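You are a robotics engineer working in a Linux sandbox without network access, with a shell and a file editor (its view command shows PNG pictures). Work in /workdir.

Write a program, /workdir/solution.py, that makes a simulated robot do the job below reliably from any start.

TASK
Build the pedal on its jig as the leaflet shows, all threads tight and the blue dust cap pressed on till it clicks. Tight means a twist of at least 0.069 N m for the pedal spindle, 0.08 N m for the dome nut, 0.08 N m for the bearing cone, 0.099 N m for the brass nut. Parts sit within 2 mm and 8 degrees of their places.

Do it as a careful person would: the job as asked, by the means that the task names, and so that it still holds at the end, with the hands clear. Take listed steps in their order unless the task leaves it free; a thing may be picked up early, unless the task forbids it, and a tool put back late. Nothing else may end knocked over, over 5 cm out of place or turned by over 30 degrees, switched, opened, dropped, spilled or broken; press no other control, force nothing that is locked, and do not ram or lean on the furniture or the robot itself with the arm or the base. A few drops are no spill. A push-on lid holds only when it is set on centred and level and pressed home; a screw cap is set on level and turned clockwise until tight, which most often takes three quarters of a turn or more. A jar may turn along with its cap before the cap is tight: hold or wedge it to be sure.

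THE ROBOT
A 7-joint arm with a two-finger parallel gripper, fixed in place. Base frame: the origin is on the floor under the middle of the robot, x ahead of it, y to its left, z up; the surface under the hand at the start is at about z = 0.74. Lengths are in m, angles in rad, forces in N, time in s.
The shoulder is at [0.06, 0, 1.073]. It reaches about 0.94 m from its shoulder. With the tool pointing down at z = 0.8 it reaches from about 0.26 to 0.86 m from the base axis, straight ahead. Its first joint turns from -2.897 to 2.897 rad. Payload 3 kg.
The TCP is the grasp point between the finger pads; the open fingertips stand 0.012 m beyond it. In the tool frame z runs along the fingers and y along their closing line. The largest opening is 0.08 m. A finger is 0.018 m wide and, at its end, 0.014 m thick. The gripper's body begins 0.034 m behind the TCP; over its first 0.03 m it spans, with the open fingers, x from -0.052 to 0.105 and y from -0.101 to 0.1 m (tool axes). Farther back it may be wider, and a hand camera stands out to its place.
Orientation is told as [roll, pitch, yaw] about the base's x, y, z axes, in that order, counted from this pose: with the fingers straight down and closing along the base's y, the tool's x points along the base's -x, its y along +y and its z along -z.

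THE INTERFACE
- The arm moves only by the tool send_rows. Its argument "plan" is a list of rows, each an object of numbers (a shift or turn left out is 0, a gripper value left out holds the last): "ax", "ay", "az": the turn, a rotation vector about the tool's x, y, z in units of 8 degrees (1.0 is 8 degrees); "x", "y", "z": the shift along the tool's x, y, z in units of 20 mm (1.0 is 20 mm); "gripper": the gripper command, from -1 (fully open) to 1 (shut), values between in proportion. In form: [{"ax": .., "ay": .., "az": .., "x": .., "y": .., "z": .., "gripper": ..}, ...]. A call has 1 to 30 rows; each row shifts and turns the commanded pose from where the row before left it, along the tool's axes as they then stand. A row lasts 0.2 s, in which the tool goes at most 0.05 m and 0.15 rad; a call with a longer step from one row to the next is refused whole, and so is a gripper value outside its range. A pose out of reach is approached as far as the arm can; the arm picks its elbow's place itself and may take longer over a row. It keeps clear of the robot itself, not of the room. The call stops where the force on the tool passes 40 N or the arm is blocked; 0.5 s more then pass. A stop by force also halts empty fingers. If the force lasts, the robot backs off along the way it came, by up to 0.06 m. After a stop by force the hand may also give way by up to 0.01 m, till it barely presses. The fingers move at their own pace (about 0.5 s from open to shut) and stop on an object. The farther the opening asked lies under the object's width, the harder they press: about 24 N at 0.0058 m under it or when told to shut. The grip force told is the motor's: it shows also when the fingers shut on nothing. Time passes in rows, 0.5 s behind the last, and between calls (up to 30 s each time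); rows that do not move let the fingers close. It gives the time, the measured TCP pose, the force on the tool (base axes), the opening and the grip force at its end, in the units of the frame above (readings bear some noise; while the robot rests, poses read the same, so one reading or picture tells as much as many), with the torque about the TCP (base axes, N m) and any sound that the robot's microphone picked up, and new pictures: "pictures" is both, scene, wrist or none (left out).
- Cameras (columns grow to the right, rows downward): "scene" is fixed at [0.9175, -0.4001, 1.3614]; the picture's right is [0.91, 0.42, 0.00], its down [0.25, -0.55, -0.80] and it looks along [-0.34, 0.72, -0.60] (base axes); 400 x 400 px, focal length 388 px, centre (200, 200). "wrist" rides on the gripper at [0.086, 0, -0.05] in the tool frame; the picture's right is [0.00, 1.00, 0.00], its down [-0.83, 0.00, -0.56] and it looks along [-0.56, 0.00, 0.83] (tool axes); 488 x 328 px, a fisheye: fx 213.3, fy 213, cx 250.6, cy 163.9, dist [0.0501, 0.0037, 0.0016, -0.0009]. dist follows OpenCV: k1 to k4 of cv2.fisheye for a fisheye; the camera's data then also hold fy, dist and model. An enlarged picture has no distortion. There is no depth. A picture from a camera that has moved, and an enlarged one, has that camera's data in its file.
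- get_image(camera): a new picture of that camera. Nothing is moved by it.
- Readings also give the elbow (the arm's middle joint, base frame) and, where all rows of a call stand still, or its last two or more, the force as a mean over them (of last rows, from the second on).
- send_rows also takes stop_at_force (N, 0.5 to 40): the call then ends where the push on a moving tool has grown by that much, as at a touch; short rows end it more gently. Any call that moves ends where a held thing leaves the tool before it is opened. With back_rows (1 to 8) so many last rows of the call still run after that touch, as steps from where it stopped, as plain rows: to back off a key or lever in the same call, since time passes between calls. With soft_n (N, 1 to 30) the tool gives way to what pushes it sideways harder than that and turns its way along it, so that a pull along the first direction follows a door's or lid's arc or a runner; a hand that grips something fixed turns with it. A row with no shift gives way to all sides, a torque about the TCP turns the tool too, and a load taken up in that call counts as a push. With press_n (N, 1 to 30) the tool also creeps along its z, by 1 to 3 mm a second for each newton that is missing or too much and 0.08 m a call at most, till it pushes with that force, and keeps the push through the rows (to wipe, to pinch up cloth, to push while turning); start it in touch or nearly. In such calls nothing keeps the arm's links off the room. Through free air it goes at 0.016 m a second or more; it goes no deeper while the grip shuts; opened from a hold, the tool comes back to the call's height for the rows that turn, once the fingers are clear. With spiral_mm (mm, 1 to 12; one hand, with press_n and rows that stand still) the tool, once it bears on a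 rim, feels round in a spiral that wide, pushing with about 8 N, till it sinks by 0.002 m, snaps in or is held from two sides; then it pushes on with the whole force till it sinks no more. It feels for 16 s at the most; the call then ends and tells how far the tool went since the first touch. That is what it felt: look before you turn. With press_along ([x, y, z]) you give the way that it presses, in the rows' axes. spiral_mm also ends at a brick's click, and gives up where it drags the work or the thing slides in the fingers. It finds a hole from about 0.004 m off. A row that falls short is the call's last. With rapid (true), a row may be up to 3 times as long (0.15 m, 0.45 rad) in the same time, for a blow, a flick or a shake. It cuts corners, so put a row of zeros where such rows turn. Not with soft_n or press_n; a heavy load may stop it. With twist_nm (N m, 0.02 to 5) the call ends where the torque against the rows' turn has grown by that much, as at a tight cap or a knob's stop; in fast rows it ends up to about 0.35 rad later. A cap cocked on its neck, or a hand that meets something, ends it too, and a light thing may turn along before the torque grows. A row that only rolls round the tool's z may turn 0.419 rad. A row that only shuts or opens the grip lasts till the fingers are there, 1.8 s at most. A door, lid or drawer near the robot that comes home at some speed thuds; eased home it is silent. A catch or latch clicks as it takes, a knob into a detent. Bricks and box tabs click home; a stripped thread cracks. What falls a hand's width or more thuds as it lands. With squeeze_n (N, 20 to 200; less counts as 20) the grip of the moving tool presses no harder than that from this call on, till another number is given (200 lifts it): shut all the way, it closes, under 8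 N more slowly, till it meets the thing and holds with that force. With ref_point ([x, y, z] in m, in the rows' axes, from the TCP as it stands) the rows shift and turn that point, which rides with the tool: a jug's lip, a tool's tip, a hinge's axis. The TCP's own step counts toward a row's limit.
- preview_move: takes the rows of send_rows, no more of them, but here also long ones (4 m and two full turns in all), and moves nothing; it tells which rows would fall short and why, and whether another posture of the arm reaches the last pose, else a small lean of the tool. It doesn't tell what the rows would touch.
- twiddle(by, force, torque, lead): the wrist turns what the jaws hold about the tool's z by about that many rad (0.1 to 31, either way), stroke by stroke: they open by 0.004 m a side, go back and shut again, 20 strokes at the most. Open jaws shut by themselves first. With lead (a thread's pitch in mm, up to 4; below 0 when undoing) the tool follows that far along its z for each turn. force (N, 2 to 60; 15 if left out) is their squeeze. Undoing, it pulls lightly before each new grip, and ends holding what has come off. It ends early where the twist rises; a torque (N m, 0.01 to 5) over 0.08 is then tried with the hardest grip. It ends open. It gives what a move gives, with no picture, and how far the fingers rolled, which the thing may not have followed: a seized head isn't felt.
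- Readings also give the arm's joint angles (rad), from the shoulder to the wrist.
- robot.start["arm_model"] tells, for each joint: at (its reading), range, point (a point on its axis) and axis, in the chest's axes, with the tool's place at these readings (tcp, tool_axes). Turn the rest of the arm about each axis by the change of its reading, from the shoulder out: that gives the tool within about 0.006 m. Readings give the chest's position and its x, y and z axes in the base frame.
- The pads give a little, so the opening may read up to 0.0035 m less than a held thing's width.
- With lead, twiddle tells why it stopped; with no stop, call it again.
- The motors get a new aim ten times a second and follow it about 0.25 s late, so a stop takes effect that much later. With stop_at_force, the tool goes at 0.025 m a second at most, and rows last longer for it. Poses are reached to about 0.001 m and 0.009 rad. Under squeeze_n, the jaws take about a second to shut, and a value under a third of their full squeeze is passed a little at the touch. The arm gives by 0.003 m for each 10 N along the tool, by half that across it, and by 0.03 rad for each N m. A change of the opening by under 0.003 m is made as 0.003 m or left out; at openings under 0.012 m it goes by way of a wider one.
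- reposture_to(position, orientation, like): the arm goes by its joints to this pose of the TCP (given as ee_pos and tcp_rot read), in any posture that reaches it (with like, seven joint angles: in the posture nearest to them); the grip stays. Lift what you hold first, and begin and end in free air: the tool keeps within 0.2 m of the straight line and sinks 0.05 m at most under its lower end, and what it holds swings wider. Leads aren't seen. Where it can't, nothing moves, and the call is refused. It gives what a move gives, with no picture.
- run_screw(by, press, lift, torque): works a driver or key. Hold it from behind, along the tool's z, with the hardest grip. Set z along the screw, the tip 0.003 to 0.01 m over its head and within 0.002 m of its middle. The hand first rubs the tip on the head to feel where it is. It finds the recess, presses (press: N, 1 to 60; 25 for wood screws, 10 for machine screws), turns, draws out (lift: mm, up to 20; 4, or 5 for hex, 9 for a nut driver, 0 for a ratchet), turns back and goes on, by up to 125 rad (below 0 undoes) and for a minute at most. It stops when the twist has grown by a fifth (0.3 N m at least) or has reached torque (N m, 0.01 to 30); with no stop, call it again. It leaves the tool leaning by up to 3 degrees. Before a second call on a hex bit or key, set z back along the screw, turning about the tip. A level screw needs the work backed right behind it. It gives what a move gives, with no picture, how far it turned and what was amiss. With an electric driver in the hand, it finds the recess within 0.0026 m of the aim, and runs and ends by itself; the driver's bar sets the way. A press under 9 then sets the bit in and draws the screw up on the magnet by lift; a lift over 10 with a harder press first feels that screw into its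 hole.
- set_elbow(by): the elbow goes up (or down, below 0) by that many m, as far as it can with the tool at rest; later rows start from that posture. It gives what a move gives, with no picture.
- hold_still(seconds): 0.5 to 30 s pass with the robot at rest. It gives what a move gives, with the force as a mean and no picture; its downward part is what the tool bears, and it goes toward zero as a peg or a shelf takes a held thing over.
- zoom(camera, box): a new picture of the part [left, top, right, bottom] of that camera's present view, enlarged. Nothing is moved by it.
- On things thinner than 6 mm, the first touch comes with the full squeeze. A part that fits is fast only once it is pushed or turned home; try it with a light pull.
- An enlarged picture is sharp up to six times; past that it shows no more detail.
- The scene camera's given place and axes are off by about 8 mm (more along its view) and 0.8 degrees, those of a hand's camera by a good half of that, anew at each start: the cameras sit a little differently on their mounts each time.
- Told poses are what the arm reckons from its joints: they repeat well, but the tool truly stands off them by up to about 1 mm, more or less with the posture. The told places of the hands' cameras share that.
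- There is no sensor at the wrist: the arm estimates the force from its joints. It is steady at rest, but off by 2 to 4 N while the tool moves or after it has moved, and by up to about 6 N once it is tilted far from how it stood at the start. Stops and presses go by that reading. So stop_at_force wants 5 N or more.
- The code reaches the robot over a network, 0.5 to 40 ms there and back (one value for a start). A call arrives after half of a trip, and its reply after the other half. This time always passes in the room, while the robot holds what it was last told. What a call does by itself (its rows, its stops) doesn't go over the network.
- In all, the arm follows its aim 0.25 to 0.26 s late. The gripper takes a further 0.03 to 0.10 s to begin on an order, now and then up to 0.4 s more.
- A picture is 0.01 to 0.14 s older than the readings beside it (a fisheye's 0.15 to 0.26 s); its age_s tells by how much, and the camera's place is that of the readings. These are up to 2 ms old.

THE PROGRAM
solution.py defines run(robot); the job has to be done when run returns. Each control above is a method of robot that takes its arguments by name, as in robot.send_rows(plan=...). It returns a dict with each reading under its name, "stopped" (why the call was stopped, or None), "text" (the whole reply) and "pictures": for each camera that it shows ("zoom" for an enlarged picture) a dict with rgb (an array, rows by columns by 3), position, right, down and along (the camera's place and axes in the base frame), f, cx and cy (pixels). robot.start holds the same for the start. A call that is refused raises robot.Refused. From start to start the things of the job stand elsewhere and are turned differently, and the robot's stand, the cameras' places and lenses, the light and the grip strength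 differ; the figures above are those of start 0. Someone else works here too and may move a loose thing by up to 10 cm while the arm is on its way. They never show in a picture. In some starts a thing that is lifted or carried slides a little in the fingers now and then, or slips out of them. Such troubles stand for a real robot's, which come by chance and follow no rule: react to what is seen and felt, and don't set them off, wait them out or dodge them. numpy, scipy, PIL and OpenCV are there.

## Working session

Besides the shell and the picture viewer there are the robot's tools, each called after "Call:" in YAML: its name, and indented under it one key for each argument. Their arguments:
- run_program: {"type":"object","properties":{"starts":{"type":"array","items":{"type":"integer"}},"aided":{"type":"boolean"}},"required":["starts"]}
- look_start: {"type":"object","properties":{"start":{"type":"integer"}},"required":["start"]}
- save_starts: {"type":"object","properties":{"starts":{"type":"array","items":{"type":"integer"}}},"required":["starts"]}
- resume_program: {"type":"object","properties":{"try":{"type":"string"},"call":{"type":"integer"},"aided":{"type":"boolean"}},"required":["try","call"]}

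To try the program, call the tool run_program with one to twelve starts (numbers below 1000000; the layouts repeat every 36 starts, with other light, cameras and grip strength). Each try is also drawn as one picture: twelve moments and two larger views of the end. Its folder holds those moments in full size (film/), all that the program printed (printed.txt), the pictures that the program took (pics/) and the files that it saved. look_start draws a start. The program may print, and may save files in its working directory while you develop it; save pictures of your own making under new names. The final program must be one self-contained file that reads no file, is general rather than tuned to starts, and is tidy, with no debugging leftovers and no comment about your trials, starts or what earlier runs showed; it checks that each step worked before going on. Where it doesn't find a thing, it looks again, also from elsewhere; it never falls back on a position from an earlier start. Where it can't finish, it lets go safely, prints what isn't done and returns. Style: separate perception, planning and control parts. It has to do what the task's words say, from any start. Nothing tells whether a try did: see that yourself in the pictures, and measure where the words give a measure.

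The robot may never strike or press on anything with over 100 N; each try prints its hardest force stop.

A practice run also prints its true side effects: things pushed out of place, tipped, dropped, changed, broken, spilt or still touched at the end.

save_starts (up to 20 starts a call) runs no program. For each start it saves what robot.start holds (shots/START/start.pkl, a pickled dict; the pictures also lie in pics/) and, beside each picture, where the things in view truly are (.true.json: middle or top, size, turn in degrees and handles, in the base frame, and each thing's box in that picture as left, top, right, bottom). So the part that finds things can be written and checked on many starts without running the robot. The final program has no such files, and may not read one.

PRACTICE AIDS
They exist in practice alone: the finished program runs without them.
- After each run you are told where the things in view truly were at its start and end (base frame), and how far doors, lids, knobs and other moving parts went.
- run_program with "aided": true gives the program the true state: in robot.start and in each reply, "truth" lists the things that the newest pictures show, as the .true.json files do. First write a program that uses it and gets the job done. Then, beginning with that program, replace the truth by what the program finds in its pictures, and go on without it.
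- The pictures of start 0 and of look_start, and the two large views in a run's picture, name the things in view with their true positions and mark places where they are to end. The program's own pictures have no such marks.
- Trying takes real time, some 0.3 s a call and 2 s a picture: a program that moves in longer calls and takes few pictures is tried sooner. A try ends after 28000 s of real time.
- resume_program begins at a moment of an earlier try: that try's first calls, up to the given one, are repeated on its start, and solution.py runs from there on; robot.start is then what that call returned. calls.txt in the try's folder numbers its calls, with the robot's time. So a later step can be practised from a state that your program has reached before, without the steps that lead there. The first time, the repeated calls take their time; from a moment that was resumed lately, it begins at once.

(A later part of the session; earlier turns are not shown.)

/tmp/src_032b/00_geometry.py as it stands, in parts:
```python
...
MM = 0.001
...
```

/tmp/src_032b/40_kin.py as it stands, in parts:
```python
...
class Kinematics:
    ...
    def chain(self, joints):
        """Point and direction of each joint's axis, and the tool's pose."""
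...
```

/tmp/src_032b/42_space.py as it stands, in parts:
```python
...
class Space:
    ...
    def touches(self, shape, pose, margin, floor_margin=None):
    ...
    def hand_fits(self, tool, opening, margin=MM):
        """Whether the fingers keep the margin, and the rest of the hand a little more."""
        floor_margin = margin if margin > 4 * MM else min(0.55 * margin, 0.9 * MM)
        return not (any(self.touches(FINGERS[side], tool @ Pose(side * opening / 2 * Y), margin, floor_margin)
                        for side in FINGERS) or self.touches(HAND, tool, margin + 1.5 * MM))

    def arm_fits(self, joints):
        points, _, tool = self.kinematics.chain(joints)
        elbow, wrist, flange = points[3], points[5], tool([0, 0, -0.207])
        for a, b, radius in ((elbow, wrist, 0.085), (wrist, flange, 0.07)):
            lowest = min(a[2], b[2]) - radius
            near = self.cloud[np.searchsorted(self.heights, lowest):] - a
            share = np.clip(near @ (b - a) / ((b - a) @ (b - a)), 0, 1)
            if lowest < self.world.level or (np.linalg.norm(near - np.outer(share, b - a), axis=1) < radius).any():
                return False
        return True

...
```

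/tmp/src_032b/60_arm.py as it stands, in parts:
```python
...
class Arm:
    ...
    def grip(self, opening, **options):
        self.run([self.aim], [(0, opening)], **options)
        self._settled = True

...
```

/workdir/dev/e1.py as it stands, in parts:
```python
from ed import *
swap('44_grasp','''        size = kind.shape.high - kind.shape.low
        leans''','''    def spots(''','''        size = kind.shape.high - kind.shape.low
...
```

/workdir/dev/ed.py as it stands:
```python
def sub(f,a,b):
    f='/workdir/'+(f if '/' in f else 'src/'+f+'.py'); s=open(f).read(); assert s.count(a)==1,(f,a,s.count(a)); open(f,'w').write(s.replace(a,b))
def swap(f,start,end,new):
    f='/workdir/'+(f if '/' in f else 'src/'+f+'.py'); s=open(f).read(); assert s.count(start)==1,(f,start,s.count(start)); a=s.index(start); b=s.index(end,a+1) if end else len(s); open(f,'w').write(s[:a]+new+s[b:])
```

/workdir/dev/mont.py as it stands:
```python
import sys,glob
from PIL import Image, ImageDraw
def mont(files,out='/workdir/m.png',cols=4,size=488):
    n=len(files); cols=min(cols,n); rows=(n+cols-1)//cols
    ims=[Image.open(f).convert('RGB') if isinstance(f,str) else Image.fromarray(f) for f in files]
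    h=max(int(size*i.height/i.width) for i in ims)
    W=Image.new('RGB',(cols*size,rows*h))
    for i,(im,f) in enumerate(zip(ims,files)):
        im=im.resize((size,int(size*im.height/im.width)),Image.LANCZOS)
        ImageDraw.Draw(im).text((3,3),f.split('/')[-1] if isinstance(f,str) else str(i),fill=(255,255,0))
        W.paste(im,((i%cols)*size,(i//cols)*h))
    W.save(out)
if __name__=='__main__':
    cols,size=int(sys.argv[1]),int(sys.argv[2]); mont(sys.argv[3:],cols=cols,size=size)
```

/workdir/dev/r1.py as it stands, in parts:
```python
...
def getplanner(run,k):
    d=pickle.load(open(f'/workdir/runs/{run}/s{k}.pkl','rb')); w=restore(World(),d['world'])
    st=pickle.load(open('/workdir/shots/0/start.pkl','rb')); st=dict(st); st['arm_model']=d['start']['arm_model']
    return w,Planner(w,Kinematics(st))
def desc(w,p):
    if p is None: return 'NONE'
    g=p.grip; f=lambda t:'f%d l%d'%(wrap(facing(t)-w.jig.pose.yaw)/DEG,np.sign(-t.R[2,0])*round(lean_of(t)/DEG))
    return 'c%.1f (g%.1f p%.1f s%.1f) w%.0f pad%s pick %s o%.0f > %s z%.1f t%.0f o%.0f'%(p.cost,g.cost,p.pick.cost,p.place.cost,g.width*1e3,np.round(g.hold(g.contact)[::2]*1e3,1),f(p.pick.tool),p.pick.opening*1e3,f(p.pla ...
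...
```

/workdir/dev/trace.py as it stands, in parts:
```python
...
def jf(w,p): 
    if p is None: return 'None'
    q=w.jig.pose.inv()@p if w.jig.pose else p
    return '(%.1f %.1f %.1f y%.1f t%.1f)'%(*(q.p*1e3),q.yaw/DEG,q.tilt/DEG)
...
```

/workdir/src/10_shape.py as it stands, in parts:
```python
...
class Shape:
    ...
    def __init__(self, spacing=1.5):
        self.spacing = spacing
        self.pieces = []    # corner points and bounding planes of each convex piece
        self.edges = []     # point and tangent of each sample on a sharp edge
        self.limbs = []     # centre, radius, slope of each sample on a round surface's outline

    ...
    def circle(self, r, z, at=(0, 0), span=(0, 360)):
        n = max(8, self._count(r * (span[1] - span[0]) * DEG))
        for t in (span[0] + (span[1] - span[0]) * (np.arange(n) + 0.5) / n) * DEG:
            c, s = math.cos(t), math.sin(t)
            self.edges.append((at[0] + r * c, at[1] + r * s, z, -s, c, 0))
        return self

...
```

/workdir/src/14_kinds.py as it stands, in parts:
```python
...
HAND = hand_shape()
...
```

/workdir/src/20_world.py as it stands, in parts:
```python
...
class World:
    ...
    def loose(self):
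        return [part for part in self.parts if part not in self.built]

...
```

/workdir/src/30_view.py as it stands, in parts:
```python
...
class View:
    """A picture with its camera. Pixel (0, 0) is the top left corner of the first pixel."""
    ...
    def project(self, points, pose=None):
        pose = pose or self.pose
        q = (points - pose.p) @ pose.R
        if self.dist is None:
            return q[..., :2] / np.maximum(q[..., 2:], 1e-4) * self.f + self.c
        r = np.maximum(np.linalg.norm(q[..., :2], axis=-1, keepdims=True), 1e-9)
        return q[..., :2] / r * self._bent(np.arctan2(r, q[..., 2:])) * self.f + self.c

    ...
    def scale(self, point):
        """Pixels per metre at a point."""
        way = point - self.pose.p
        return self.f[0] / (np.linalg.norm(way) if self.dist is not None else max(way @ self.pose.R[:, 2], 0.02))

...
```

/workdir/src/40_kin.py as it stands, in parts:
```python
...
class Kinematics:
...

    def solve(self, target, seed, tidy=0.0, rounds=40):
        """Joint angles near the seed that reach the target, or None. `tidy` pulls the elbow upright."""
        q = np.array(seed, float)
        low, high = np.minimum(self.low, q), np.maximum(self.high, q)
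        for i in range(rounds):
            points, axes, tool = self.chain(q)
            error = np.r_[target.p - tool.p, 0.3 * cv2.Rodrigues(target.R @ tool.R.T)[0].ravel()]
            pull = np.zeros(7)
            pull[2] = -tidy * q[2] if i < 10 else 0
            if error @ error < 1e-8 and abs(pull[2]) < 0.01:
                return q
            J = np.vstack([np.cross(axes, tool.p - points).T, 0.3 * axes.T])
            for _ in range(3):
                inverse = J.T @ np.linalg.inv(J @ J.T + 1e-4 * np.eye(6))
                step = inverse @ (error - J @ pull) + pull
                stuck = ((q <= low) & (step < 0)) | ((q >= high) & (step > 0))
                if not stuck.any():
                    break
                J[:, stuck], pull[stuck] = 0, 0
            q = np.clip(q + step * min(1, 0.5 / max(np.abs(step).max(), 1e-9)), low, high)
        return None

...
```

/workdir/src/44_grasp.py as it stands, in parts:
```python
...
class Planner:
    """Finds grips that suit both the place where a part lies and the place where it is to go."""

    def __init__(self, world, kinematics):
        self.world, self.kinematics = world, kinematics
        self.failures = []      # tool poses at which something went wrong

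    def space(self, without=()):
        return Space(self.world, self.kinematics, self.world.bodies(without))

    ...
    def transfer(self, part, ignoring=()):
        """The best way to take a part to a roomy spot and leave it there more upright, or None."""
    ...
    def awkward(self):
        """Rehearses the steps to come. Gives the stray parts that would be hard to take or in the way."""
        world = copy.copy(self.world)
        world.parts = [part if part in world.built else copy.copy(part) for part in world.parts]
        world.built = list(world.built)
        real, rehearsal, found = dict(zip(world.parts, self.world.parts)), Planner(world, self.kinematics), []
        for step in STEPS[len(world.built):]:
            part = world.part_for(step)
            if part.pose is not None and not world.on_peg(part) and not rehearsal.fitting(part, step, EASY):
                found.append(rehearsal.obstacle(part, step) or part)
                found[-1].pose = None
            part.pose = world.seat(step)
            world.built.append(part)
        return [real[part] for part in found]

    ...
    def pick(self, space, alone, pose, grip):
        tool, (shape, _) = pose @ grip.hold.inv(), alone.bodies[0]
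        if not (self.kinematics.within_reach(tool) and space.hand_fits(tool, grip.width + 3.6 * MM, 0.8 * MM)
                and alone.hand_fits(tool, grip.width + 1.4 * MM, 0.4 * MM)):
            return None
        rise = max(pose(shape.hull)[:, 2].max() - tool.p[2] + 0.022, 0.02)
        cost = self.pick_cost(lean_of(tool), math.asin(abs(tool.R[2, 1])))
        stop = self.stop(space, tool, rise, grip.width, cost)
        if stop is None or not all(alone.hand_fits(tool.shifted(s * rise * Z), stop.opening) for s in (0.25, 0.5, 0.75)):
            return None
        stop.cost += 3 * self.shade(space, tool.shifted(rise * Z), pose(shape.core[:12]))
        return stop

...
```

View /workdir/runs/037_start78/film.png

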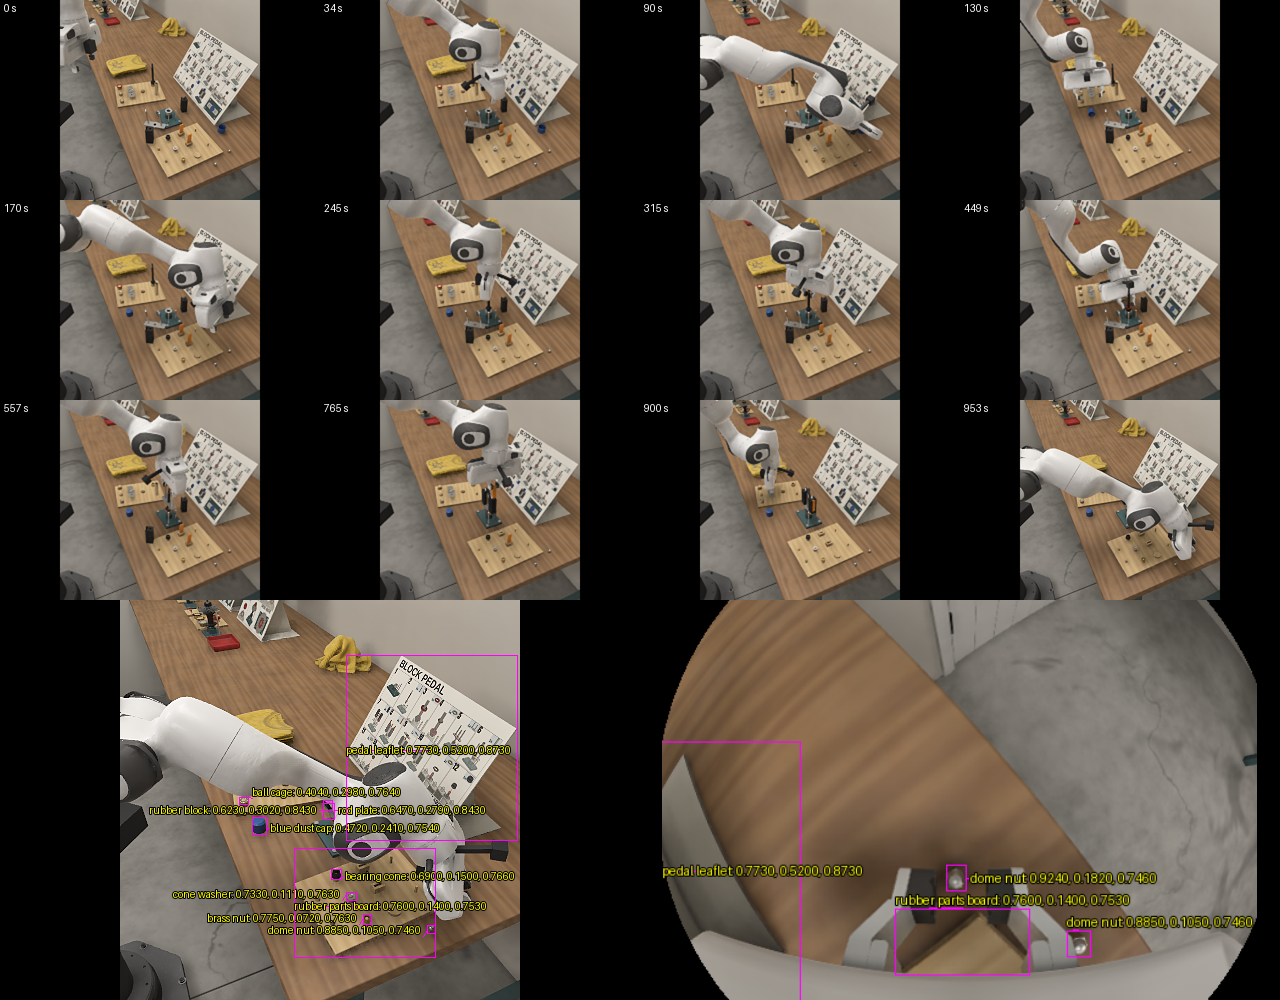

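```bash
cd /workdir; sed -n 28,60p runs/033_start78/log.txt | grep -v "align\|hold #\|took\|conf" | cut -c1-150 | head -24; grep -B8 -m1 "leant" runs/032_start79/log.txt | cut -c1-150;  sed -n 4,32p runs/033_start122/log.txt | grep -v "align\|hold #\|took\|conf" | cut -c1-150
```

```text
 171 116  plan transfer dome nut NONE 0.1s
 171 116  plan transfer dome nut NONE 0.1s
 171 116  plan transfer dome nut c8.5 w11 pad[-6 10] pick f-129 l-35 o21 > f160 l-35 z0 o21 0.1s
 171 116 == STEP 0 spindle real 338 cpu 49
 176 119  look #11 spindle s0.85 flat (-257.3 32.6 12.1 y-15.9 t0.1) moved 0.3 0.4s
 176 119  plan fitting spindle c1.1 w11 pad[0 4] pick f134 l0 o21 > f-124 l0 z41 o21 0.3s
 197 132  seat #14 s0.82 (-0.1 -0.1 46.3 y-0.1 t0.0) was (-0.0 -0.0 46.3 y-0.0 t0.0)
 202 137   * send_rows z141.7 F [1.8, 0.8, 0.2] o10.3 stopped in row 5: TOUCH
 202 137  lower short 3.2 [1.8, 0.8, 0.2] [ 0.43  0.53  0.02  1.83 -0.01  0.78 -2.86]
 206 138  release (-0.4 0.2 41.5 y-145.3 t0.2)
 219 146  line #15 spindle s0.87 (-0.1 0.0 41.4 y0.0 t0.1) exp 40.8 0.5s
 269 164  line #16 spindle s0.76 (-0.2 -0.1 37.5 y0.0 t0.1) exp 37.8 0.3s
 290 172  line #17 spindle s0.74 (-0.1 -0.1 35.8 y0.0 t0.1) exp 35.5 0.2s
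 296 176  line #18 spindle s0.77 (-0.1 -0.0 35.5 y-0.0 t0.1) exp 35.4 0.3s
 304 178   * twiddle z133.4 F [0.2, -0.3, -0.8] o19.1 fingers rolled: 1.92 | strokes: 2
 315 180   * twiddle z134.4 F [-0.6, 2.4, -0.3] o19.1 fingers rolled: 1.92 | strokes: 2
 319 182   * twiddle z134.8 F [-0.3, 0.3, -2.5] o10.6 stopped: the force on the tool passed its limit at 40 N (the readings are from after the stop); 
 328 184   * twiddle z133.3 F [-1.4, 2.0, -0.2] o18.6 fingers rolled: 1.92 | strokes: 2
 339 186   * twiddle z134.5 F [-0.3, -0.6, 0.6] o18.6 fingers rolled: 1.92 | strokes: 2
 355 188   * twiddle z135.0 F [0.3, -0.2, -1.9] o18.4 fingers rolled: 0.314 | strokes: 2 | stopped: the twist at the wrist rose to the torque asked fo
 370 196  line #19 spindle s0.86 (0.1 0.1 34.1 y-0.0 t0.1) exp 34.4 0.5s
 370 196 == STEP 1 seal real 529 cpu 54
 375 199  look #20 seal s0.89 flat (-303.2 -137.7 24.2 y0.7 t0.0) moved 0.2 0.4s
 375 199  plan fitting seal c10.0 w28 pad[-4  8] pick f179 l-50 o38 > f-180 l-50 z58 o34 1.7s
 360 199   * twiddle z134.9 F [-0.4, -1.9, 1.3] o18.5 fingers rolled: 1.92 | strokes: 2
 375 201   * twiddle z133.6 F [0.8, -1.5, 0.1] o18.8 fingers rolled: 0.035 | strokes: 2 | stopped: the twist at the wrist rose to the torque asked for
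 384 208  line #21 spindle s0.75 (0.1 0.1 34.2 y0.0 t0.1) exp 34.4 0.5s
 384 208 == STEP 1 seal real 580 cpu 43
 388 211  look #22 seal s0.91 flat (-269.1 -91.6 24.3 y-0.1 t0.1) moved 0.4 0.4s
 388 211  plan fitting seal c9.8 w28 pad[-4  8] pick f-29 l-50 o38 > f0 l-50 z58 o34 3.2s
 396 214  conf #23 s0.83 alone 0.75/192 flat (-269.2 -91.5 24.3 y59.9 t0.1) d [ 0.2 -0.2 -0.1]
 399 218  align 4 [ 0.1 -0.1 -0.3] 0.1deg
 402 219   * send_rows z35.6 F [2.5, -1.3, 2.2] o39.5 the forearm leant on something, up to 30 N | stopped in row 7: the arm was blocked; the commande
  76  59  look #2 block s0.79 flat (-38.9 97.8 -0.1 y24.4 t0.1) moved 1.0 1.0s
  76  59  plan transfer block c0.2 w25 pad[0 4] pick f-155 l0 o35 > f132 l0 z0 o35 3.6s
 109  76  release (-62.8 -117.1 -0.0 y-47.6 t0.4)
 113  81  look #5 block s0.80 flat (-62.5 -116.9 0.0 y-48.6 t0.2) moved 0.1 0.9s
 121  86  look #6 dome nut s0.80 flat (259.6 123.3 0.1 y120.2 t0.2) moved 0.4 0.3s
 121  86  plan transfer dome nut NONE 0.4s
 121  86  plan transfer dome nut c11.6 w13 pad[-5 10] pick f-119 l-35 o21 > f160 l-35 z0 o23 0.3s
 121  86 awkward ['dome nut']
 136  89  look #7 dome nut s0.73 flat (259.9 123.1 0.0 y121.3 t0.1) moved 0.3 0.4s
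 136  89  plan transfer dome nut NONE 0.1s
 136  89  plan transfer dome nut c11.7 w13 pad[-5 10] pick f-118 l-35 o21 > f160 l-35 z0 o23 0.2s
 136  89 == STEP 0 spindle real 311 cpu 54
 141  92  look #8 spindle s0.85 flat (-203.2 69.0 12.0 y-30.2 t0.1) moved 0.3 0.5s
 141  92  plan fitting spindle c1.1 w11 pad[0 4] pick f134 l0 o21 > f-124 l0 z41 o21 0.2s
 165 107  seat #11 s0.78 (-0.2 -0.1 46.3 y-0.0 t0.0) was (-0.0 0.0 46.3 y0.0 t0.0)
 169 110   * send_rows z142.9 F [0.6, 0.5, -1.7] o10.4 stopped in row 6: TOUCH
 169 110  lower short 3.5 [0.6, 0.5, -1.7] [ 0.41  0.53  0.04  1.82 -0.02  0.78 -2.86]
 172 111  release (-0.3 -0.3 41.8 y-145.0 t0.2)
 185 119  line #12 spindle s0.81 (-0.1 -0.1 41.3 y0.0 t0.1) exp 40.8 0.5s
```

```bash
cd /workdir; grep -n "def hand_shape" -A16 src/12_models.py; grep -n "def finger_shape" -A12 src/12_models.py; python3 dev/mont.py 3 600 runs/037_start78/film/11_953s.png runs/037_start78/film/02_90s.png runs/037_start78/pics/652_scene.png
```

```text
92:def hand_shape():
93-    """The hand without its fingers, in the tool's frame: palm, cable box, camera, boom and wrist."""
94-    shape = Shape().solid(box(56, 202), -100, box(52, 202), -34)
95-    shape.prism(rect(-52, -26, -24, 24), -97, -47)
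96-    shape.solid(rect(74, 118, -22, 22), -63, rect(96, 104, -22, 22), -40)
97-    shape.solid(rect(84, 98, -22, 22), -87, rect(74, 118, -22, 22), -63)
98-    shape.prism(rect(26, 98, -14, 14), -112, -80)
99-    shape.prism(rect(-46, 46, -92, 46, cut=20), -145, -100)
100-    return shape.prism(ngon(8, 52), -270, -145).done()
101-
102-
103-def board_shape(pegs, holders=()):
104-    """A parts board. Each peg is its place and the radius and top of each of its steps."""
105-    shape = Shape(3.0).prism(box(175, 235), 0, 10, lower=False, sides=False)
106-    for at, *profile in pegs:
107-        for (r, top), foot in zip(profile, [10] + [top for _, top in profile]):
108-            shape.lathe([(r, foot), (r, top)], at, rims=[1])
77:def finger_shape(side):
78-    """One finger in the tool's frame, with the jaws shut."""
79-    def across(x, near, far):
80-        return rect(-x, x, *sorted((side * near, side * far)))
81-
82-    shape = Shape(0.7).solid(across(8.5, 0, 14.3), -5.5, across(8.4, 0, 14.3), 12)
83-    shape.solid(across(9.5, 13, 25), -22, across(8.8, 8, 15), -5.5)
84-    shape.solid(across(10.5, 9, 26), -36, across(9.5, 13, 25), -22)
85-    for a, b in (((8.45, 9.37, -4.5), (8.45, 9.37, 8)), ((-8.25, 1, -5.5), (-8.25, 7, -5.5)),
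86-                 ((7.4, 1, 10.85), (7.4, 11, 10.85)), ((8.45, 14.3, -4.5), (8.45, 14.3, 8)),
87-                 ((7, 8, -5.5), (-8, 8, -5.5))):
88-        shape.line(np.multiply(a, (1, side, 1)), np.multiply(b, (1, side, 1)))
89-    return shape.done(halo=0.5)
```

View /workdir/m.png

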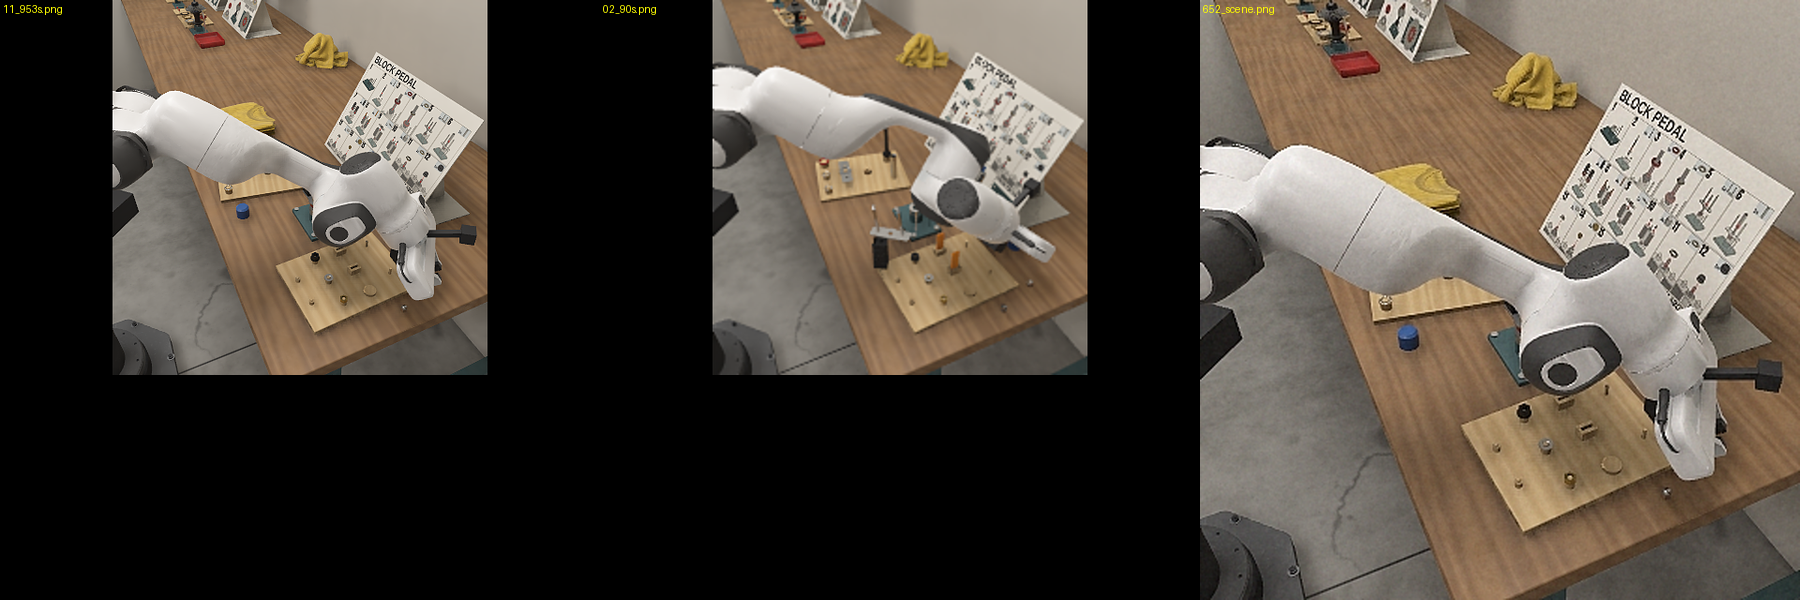

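```bash
cd /workdir/dev; cat > e3.py <<'E'
from ed import *
swap('42_space','''        points, _, tool = self.kinematics.chain(joints)
        elbow''','''            near = self.cloud[np.searchsorted(self.heights, lowest):]''','''        for a, b, radius in self.kinematics.limbs(joints):
            lowest = min(a[2], b[2]) - radius
''')
sub('40_kin','''    def solve(self, target''','''    def limbs(self, joints):
        """Ends and radii of rods that fill the forearm, the bar along its side and the wrist."""
        points, axes, tool = self.chain(joints)
        wrist, back, side = points[5], -axes[4], axes[5]
        return ((wrist + 0.384 * back, wrist + 0.2 * back, 0.068), (wrist + 0.2 * back, wrist, 0.058),
                (wrist + 0.22 * back + 0.025 * side, wrist + 0.085 * side, 0.06),
                (wrist - 0.01 * side, wrist + 0.085 * side, 0.06), (wrist, tool([0, 0, -0.207]), 0.06))

    def solve(self, target''')
sub('44_grasp','''    def __init__(self, world, kinematics):
        self.world, self.kinematics = world, kinematics
''','''    def __init__(self, world, kinematics, caution=0.0):
        self.world, self.kinematics = world, kinematics
        self.caution = caution  # room that the hand's body wants wherever it takes a part
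''')
sub('44_grasp','''                and alone.hand_fits(tool, grip.width + 1.4 * MM, 0.4 * MM)):
            return None
''','''                and alone.hand_fits(tool, grip.width + 1.4 * MM, 0.4 * MM)):
            return None
        if self.caution and space.touches(HAND, tool, self.caution, 0):
            return None
''')
sub('44_grasp','''        real, rehearsal, found = dict(zip(world.parts, self.world.parts)), Planner(world, self.kinematics), []
''','''        real, found = dict(zip(world.parts, self.world.parts)), []
        rehearsal = Planner(world, self.kinematics, caution=9 * MM)
''')
E
python3 e3.py; sed -n '/def arm_fits/,/return True/p' ../src/42_space.py; grep -n "def distance" -A12 ../src/10_shape.py; grep -n "def done" -A32 ../src/10_shape.py; cat > r5.py <<'E'
from r1 import *
import json
w,pl=getplanner('033_start78',10); K=pl.kinematics
q=np.array([0.195, 1.408, 0.012, 0.731, -0.185, 0.379, -2.889]); print('fits',pl.space().arm_fits(q))
C=pl.space().cloud
for a,b,r in K.limbs(q):
    n=C-a; s=np.clip(n@(b-a)/((b-a)@(b-a)),0,1); print(np.linalg.norm(n-np.outer(s,b-a),axis=1).min()-r)
d=json.load(open('/workdir/runs/037_start78/pics/652_scene.json')); im=cv2.imread('/workdir/runs/037_start78/pics/652_scene.png'); d['rgb']=im; v=View(d)
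im=cv2.resize(im,None,fx=2,fy=2)
for a,b,r in K.limbs(q):
    for s in (0,.5,1):
        p=a+s*(b-a); cv2.circle(im,tuple(np.int32(2*v.project(p))),int(2*r*v.scale(p)),(0,0,255),1)
cv2.imwrite('/workdir/m.png',im)
for run in ('033_start78','033_start122'):
    w,pl=getplanner(run,0)
    for p in w.loose():
        if p.name=='dome nut': print(jf(w,p.pose),desc(w,pl.transfer(p)))
    print([jf(w,p.pose) for p in pl.awkward()])
E
python3 r5.py
```

```text
    def arm_fits(self, joints):
        for a, b, radius in self.kinematics.limbs(joints):
            lowest = min(a[2], b[2]) - radius
            near = self.cloud[np.searchsorted(self.heights, lowest):] - a
            share = np.clip(near @ (b - a) / ((b - a) @ (b - a)), 0, 1)
            if lowest < self.world.level or (np.linalg.norm(near - np.outer(share, b - a), axis=1) < radius).any():
                return False
        return True
137:    def distance(self, points):
138-        """A lower bound of each point's distance to the solid; below 0 inside it."""
139-        heights = points @ self.planes[..., :3].reshape(-1, 3).T - self.planes[..., 3].ravel()
140-        return heights.reshape(len(points), *self.planes.shape[:2]).max(2).min(1)
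141-
142-
143-def steps(length, gap):
144-    """Even shares from 0 to 1 of a length, at most `gap` apart."""
145-    return np.linspace(0, 1, 1 + max(1, math.ceil(length / gap - 1e-9)))
146-
147-
148-def ngon(n, r, at=(0, 0), start=0.0):
149-    angles = start * DEG + 2 * math.pi * np.arange(n) / n
74:    def done(self, halo=-0.06):
75-        """Ends the building. The solid hides what lies within `halo` of it."""
76-        self.edges = np.array(self.edges, float).reshape(-1, 6) * [MM, MM, MM, 1, 1, 1]
77-        self.limbs = np.array(self.limbs, float).reshape(-1, 5) * [MM, MM, MM, MM, 1]
78-        self.corners = [corners * MM for corners, _ in self.pieces]
79-        most = max(len(planes) for _, planes in self.pieces)
80-        self.planes = np.array([np.resize(planes, (most, 4)) for _, planes in self.pieces]) * [1, 1, 1, MM]
81-        points = np.vstack(self.corners + [self.edges[:, :3]])
82-        self.hull = points[ConvexHull(points).vertices]
83-        self.sample = self.hull[::1 + len(self.hull) // 24]
84-        self.low, self.high = points.min(0), points.max(0)
85-        self.centre = (self.low + self.high) / 2
86-        self.radius = np.linalg.norm(self.hull - self.centre, axis=1).max()
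87-        self.halo = halo * MM
88-        return self
89-
90-    @functools.cached_property
91-    def skin(self):
92-        """Points spread over the solid's surface."""
93-        gap = max(2.5 * MM, self.radius / 25)
94-        points = []
95-        for corners in self.corners:
96-            lower, upper = np.split(corners, 2)
97-            rings = [lower + t * (upper - lower) for t in steps(np.abs(upper - lower).max(), gap)]
98-            middle = upper.mean(0)
99-            rings += [middle + t * (upper - middle) for t in steps(np.abs(upper - middle).max(), 1.6 * gap)]
100-            for ring in rings:
101-                points += [a + np.outer(steps(np.linalg.norm(b - a), gap)[1:], b - a)
102-                           for a, b in zip(ring, np.roll(ring, -1, 0))]
103-        points = np.vstack(points)
104-        return points[np.unique(np.round(points / (0.6 * gap)), axis=0, return_index=True)[1]]
105-
106-    @functools.cached_property
fits False
0.14425150274786713
0.06339577537581376
-0.014195897166682056
-0.014090930997949523
0.0635132265318168
(264.9 126.3 0.1 y80.5 t0.2) c8.5 (g4.0 p3.1 s1.4) w11 pad[-5.5 10.3] pick f-129 l-35 o21 > f-165 l-35 z0.3 t0 o21
(291.5 45.2 -0.2 y47.9 t2.9) c3.2 (g2.0 p1.0 s0.3) w11 pad[-5.   9.3] pick f-162 l-17 o21 > f164 l-15 z0.3 t0 o21
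['(-16.8 86.7 -0.1 y167.0 t0.2)', '(264.9 126.3 0.1 y80.5 t0.2)']
(30.8 109.4 -0.4 y88.3 t2.1) c1.1 (g0.9 p0.1 s0.0) w11 pad[-4.5  8.5] pick f58 l-3 o21 > f164 l-5 z0.3 t0 o21
(259.9 123.1 0.0 y121.3 t0.1) c11.6 (g5.5 p4.8 s1.4) w13 pad[-5.5 10.3] pick f-118 l-35 o21 > f-165 l-35 z0.3 t0 o23
['(30.8 109.4 -0.4 y88.3 t2.1)', '(259.9 123.1 0.0 y121.3 t0.1)']
```

View /workdir/m.png

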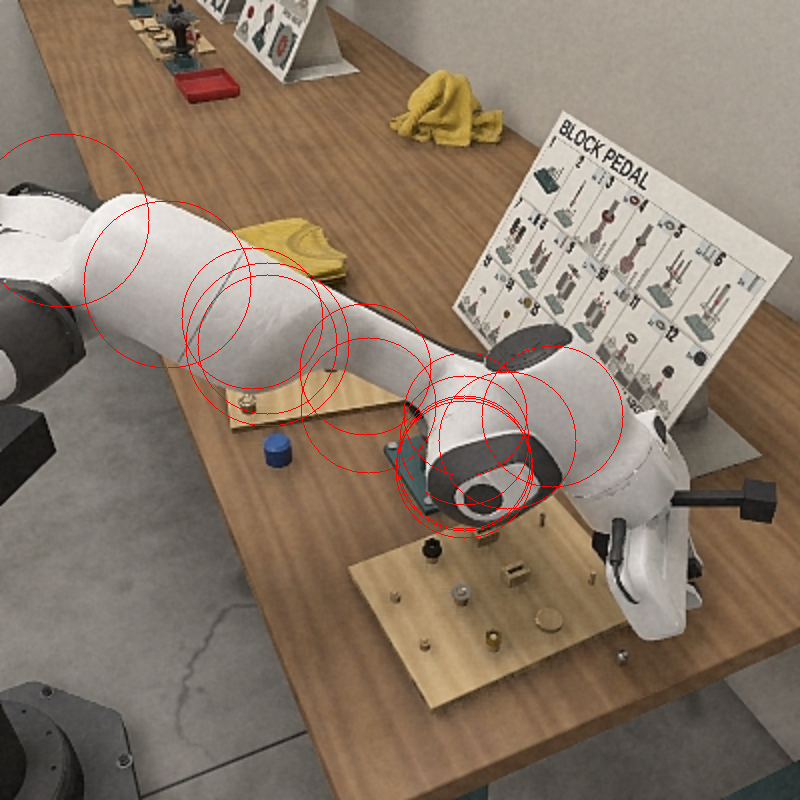

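```bash
cd /workdir; for r in 127 81 110 109 122 111 120 80 78 88 112 115; do echo "== $r"; awk '/STEP 9/{f=1} /STEP 10/{f=0} f' runs/033_start$r/log.txt | grep "seat #\|short\|release\|line #\|hold #" | sed -E 's/ was \(.*//; s/^ *[0-9]+ +[0-9]+ +//; s/ \[ ?[0-9]\.[0-9]+ .*\]$//; s/ exp .*//; s/#[0-9]+ //; s/(hold s[0-9.]+) d (\[[^]]*\]) .*/\1 \2/; s/ +/ /g' | head -$([ $r = 81 -o $r = 110 ] && echo 22 || echo 14) | tr '\n' ';' ; echo; done
```

```text
== 127
hold s0.84 [-0.3 0. 0.1];seat s0.93 (-0.4 1.3 163.3 y-1.1 t0.0);lower short 4.5 [-1.5, -1.4, 9.3];release (-0.6 2.2 142.0 y178.6 t0.1);line cup plate s0.70 (-0.5 2.2 142.3 y-1.4 t6.8);line cup plate s0.70 (-0.3 2.2 142.4 y-1.4 t6.8);hold s0.84 [-0.64 -0. -0.02];seat s0.93 (-0.3 1.3 163.3 y-1.4 t0.0);lower short 4.7 [-1.1, -1.5, 8.3];release (-0.4 1.7 142.2 y178.8 t0.1);line cup plate s0.69 (-0.4 1.9 142.3 y-1.2 t6.7);line cup plate s0.69 (-0.3 1.9 142.3 y-1.3 t6.8);hold s0.84 [-0.69 0. -0.03];seat s0.95 (-0.3 1.3 163.3 y-1.2 t0.0);
== 81
hold s0.83 [-0.55 0.02 0.02];seat s0.94 (0.3 1.3 163.3 y-1.1 t0.0);lower short 4.8 [0.6, -1.0, 7.0];release (-0.1 1.8 142.2 y179.0 t0.5);line cup plate s0.68 (0.2 1.8 142.5 y-1.0 t6.8);line cup plate s0.69 (0.3 1.9 142.6 y-1.0 t6.8);hold s0.82 [-0.85 0.01 0.35];seat s0.99 (1.2 1.3 163.3 y-0.8 t0.0);lower short 4.4 [-3.1, 0.1, 7.0];release (0.8 1.6 141.9 y179.0 t0.2);line cup plate s0.69 (1.0 1.5 142.1 y-0.8 t6.7);line cup plate s0.70 (1.2 1.5 142.2 y-0.8 t6.8);hold s0.82 [-0.72 0.02 0.1 ];seat s0.99 (2.0 0.2 163.3 y1.1 t0.0);lower short 6.9 [-1.7, 0.0, -2.8];hold s0.80 [-0.27 0.04 -1.66];seat s0.89 (0.2 1.4 163.3 y-0.7 t0.0);hold s0.84 [ 0.05 0.01 -0.04];seat s0.91 (0.5 1.3 163.3 y-1.3 t0.0);lower short 4.6 [-2.1, -2.1, 6.9];release (0.8 1.5 142.1 y179.0 t0.2);line cup plate s0.71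 (1.0 1.5 142.3 y-1.2 t6.7);
== 110
hold s0.80 [-0.11 -0.01 0.01];seat s0.99 (1.3 -0.1 163.3 y-0.5 t0.0);lower short 8.0 [0.0, 0.0, 1.9];hold s0.80 [-0.01 0. -0.04];seat s0.99 (1.5 -1.2 163.3 y1.5 t0.0);lower short 7.9 [0.3, -0.1, 1.9];hold s0.81 [-0.04 -0.02 -0.07];seat s0.99 (2.5 -1.1 163.3 y1.8 t0.0);lower short 8.0 [-1.2, 3.1, 1.5];hold s0.81 [ 0.04 0.01 -0.01];seat s0.98 (1.2 -0.0 163.3 y-0.4 t0.0);lower short 7.9 [-1.6, 0.9, 2.7];hold s0.81 [-0.01 -0. -0.01];seat s0.99 (1.5 0.0 163.3 y0.2 t0.0);lower short 7.9 [0.8, -0.7, 2.3];hold s0.81 [ 0.01 0. -0.04];seat s0.99 (1.5 -1.0 163.3 y2.3 t0.0);lower short 7.9 [0.1, -0.1, 1.9];hold s0.82 [ 0.02 0. -0.05];seat s0.99 (1.5 0.1 163.3 y0.2 t0.0);release (-0.1 0.3 137.0 y-179.5 t0.1);line cup plate s0.79 (0.0 0.5 137.0 y0.4 t0.1);
== 109
hold s0.85 [-0.12 -0.02 0.1 ];seat s0.94 (-0.7 1.1 163.3 y-1.7 t0.0);lower short 4.8 [0.2, 0.4, 7.5];release (-0.4 1.1 142.3 y178.6 t0.3);line cup plate s0.65 (-0.1 1.0 142.4 y-1.4 t6.8);line cup plate s0.71 (-0.1 1.0 142.4 y-1.5 t6.8);hold s0.83 [-0.06 -0.01 0.16];seat s0.95 (-1.0 0.0 163.3 y-0.1 t0.0);release (-0.9 -0.4 138.1 y179.7 t0.3);line cup plate s0.78 (-0.7 -0.4 137.0 y-0.2 t0.0);
== 122
hold s0.82 [0.13 0.02 0.15];seat s0.91 (-0.4 -1.2 163.3 y0.9 t0.0);lower short 4.7 [-1.0, -0.5, 6.9];release (-0.5 -0.5 142.2 y-178.9 t0.2);line cup plate s0.74 (-0.3 -0.5 142.3 y0.9 t6.8);line cup plate s0.71 (-0.2 -0.5 142.4 y0.9 t6.8);hold s0.84 [-0.08 0.02 0.01];seat s0.98 (0.8 -0.1 163.3 y-0.7 t0.0);lower short 8.2 [-0.4, -2.1, -0.1];hold s0.84 [-0.01 0.01 -0.03];seat s0.99 (1.1 -1.2 163.3 y1.5 t0.0);lower short 8.1 [0.3, 0.0, 0.6];hold s0.83 [-0. -0. -0.05];seat s0.97 (0.5 -0.2 163.3 y-0.9 t0.0);
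== 111
hold s0.83 [-0.4 0.03 -0.17];seat s0.86 (-0.4 -0.2 163.3 y-1.0 t0.0);release (-0.9 -0.3 138.0 y179.0 t0.2);line cup plate s0.72 (-0.5 -0.2 137.0 y-1.1 t0.1);
== 120
hold s0.83 [-0.8 -0. -0.19];seat s0.91 (-0.1 1.1 163.3 y-2.0 t0.0);release (0.1 0.2 137.6 y178.2 t0.2);line cup plate s0.68 (0.3 0.2 137.0 y-1.8 t0.1);
== 80
hold s0.85 [-0.1 0.01 0.21];seat s0.96 (0.6 1.1 163.3 y-2.0 t0.0);lower short 1.4 [1.7, 0.9, 2.6];release (0.7 0.3 138.9 y177.9 t0.0);line cup plate s0.72 (-0.3 0.4 137.0 y-2.1 t0.0);
== 78
hold s0.83 [-0.35 -0.02 0.04];seat s0.97 (0.8 -0.0 163.3 y-0.0 t0.0);release (-0.1 0.5 138.4 y179.9 t0.2);line cup plate s0.68 (-0.0 0.1 137.2 y-0.0 t0.1);
== 88
hold s0.80 [-0.46 -0.02 -0.28];seat s0.84 (0.2 1.2 163.3 y-1.8 t0.0);release (0.1 1.1 138.4 y178.5 t0.3);line cup plate s0.73 (-0.1 0.2 137.0 y-1.1 t0.0);
== 112
hold s0.83 [-0.31 -0. -0.39];seat s0.84 (-0.5 1.3 163.3 y-1.2 t0.0);lower short 5.0 [-1.5, -1.6, -0.3];hold s0.83 [-0.06 0. -0.03];seat s0.99 (2.8 0.2 163.3 y1.1 t0.0);hold s0.79 [-0.07 -0. 0.04];seat s0.00 (-0.0 0.0 163.3 y0.0 t0.0);release (-0.8 -0.5 138.3 y180.0 t0.5);line cup plate s0.69 (-0.6 -0.4 137.3 y-0.2 t0.2);
== 115
hold s0.84 [-0.55 0.05 0. ];seat s0.87 (0.2 -0.2 163.3 y-0.9 t0.0);release (-0.3 -0.5 137.7 y178.9 t0.2);line cup plate s0.74 (0.2 -0.5 137.3 y-1.1 t0.1);
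```

```bash
cd /workdir; for r in 127 81 110 109 122 111 120 80 78 88 112 115; do echo -n "$r: "; awk '/STEP 5/{f=1} /STEP 7/{f=0} f' runs/033_start$r/log.txt | grep "seat #\|short\|release\|STEP" | grep -v "seat #0" | sed -E 's/ was \(.*//; s/^ *[0-9]+ +[0-9]+ +//; s/ \[.*//; s/ exp .*//; s/#[0-9]+ //; s/ real.*//; s/ t[0-9.]+\)/)/; s/ 146.1//; s/== STEP/|/; s/lower //; s/ +/ /g' | head -16 | tr '\n' ';' ; echo; done
```

```text
127: | 5 block;seat s0.96 (25.6 0.5 y0.1);short 75.9;seat s0.95 (26.3 0.8 y0.5);short 75.3;seat s0.96 (28.9 0.8 y0.4);release (29.1 0.6 68.6 y0.7);| 6 block;seat s0.96 (-29.5 -0.0 y-179.3);seat s0.93 (-29.9 -0.3 y-179.3);release (-29.6 -0.1 70.9 y-179.5);
81: | 5 block;seat s0.89 (29.6 0.5 y0.1);short 1.3;release (29.3 1.0 73.8 y-0.1);| 6 block;seat s0.89 (-29.5 0.1 y-178.8);seat s0.84 (-30.3 -0.2 y-179.0);short 1.7;release (-29.6 -0.2 71.7 y-178.8);
110: | 5 block;seat s0.89 (28.6 0.1 y-0.4);short 1.5;release (28.1 -0.1 74.0 y-0.5);| 6 block;seat s0.87 (-30.9 0.3 y-179.9);release (-31.5 0.6 72.1 y-179.7);
109: | 5 block;seat s0.92 (31.9 -0.1 y-0.3);short 72.4;seat s0.92 (29.5 -0.1 y-0.4);release (28.8 0.2 72.2 y-0.3);| 6 block;seat s0.99 (-29.9 0.3 y-179.7);release (-29.8 0.6 72.1 y-179.5);
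122: | 5 block;seat s0.91 (29.9 -0.2 y0.1);seat s0.87 (30.5 -0.2 y-0.2);release (29.3 -0.3 68.4 y-0.3);| 6 block;seat s0.94 (-27.5 -0.2 y-179.9);seat s0.87 (-31.8 0.1 y179.8);short 74.1;seat s0.90 (-30.1 -0.1 y179.6);short 73.3;seat s0.91 (-30.0 0.4 y179.4);short 1.7;release (-29.4 1.5 71.8 y179.5);
111: | 5 block;seat s0.88 (30.1 -0.6 y-0.2);release (29.8 -1.1 73.5 y0.2);| 6 block;seat s0.90 (-28.9 -0.1 y179.8);seat s0.91 (-32.6 -0.4 y179.6);short 74.4;seat s0.95 (-30.6 -0.2 y179.6);release (-30.1 1.4 71.2 y179.2);
120: | 5 block;seat s0.91 (29.6 -0.5 y-0.3);short 1.4;release (29.3 0.4 73.9 y-0.5);| 6 block;seat s0.90 (-31.6 -1.1 y-179.3);seat s0.85 (-29.1 -0.7 y-179.5);seat s0.94 (-31.6 -0.6 y-179.3);short 76.0;seat s0.91 (-28.7 -0.0 y-179.7);release (-27.7 0.5 67.0 y-179.5);
80: | 5 block;seat s0.91 (33.3 0.2 y0.1);short 75.3;seat s0.89 (31.5 0.2 y0.2);short 16.6;release (30.4 0.4 86.8 y0.5);| 6 block;seat s0.89 (-29.3 -0.3 y-179.0);release (-29.5 0.1 70.7 y-179.1);
78: | 5 block;seat s0.81 (30.7 -0.9 y-0.5);release (30.1 -0.9 71.8 y-0.3);| 6 block;seat s0.88 (-29.7 -0.4 y179.7);seat s0.89 (-29.4 -0.7 y179.9);release (-29.4 -0.4 68.9 y179.7);
88: | 5 block;seat s0.95 (30.7 0.4 y0.1);release (30.6 0.7 73.5 y0.1);| 6 block;release (20.3 -117.0 1.0 y-90.6);| 6 block;seat s0.94 (-32.0 -0.1 y-179.1);short 73.0;seat s0.93 (-33.3 0.1 y-179.1);short 72.1;seat s0.91 (-29.5 0.3 y-179.7);release (-27.6 0.6 72.6 y-179.7);
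112: | 5 block;seat s0.77 (33.1 0.2 y-1.4);seat s0.88 (30.5 0.1 y-0.3);release (29.6 -0.5 68.6 y-0.8);| 6 block;seat s0.88 (-29.1 0.2 y179.5);seat s0.90 (-28.6 0.1 y179.7);release (-28.3 -1.4 70.3 y179.8);
115: | 5 block;seat s0.95 (31.2 0.6 y0.1);release (30.4 -0.1 70.5 y-0.2);| 6 block;seat s0.87 (-32.2 -1.3 y-179.7);short 63.4;seat s0.94 (-27.4 0.5 y178.2);short 1.6;release (-28.1 0.6 83.8 y178.0);
```

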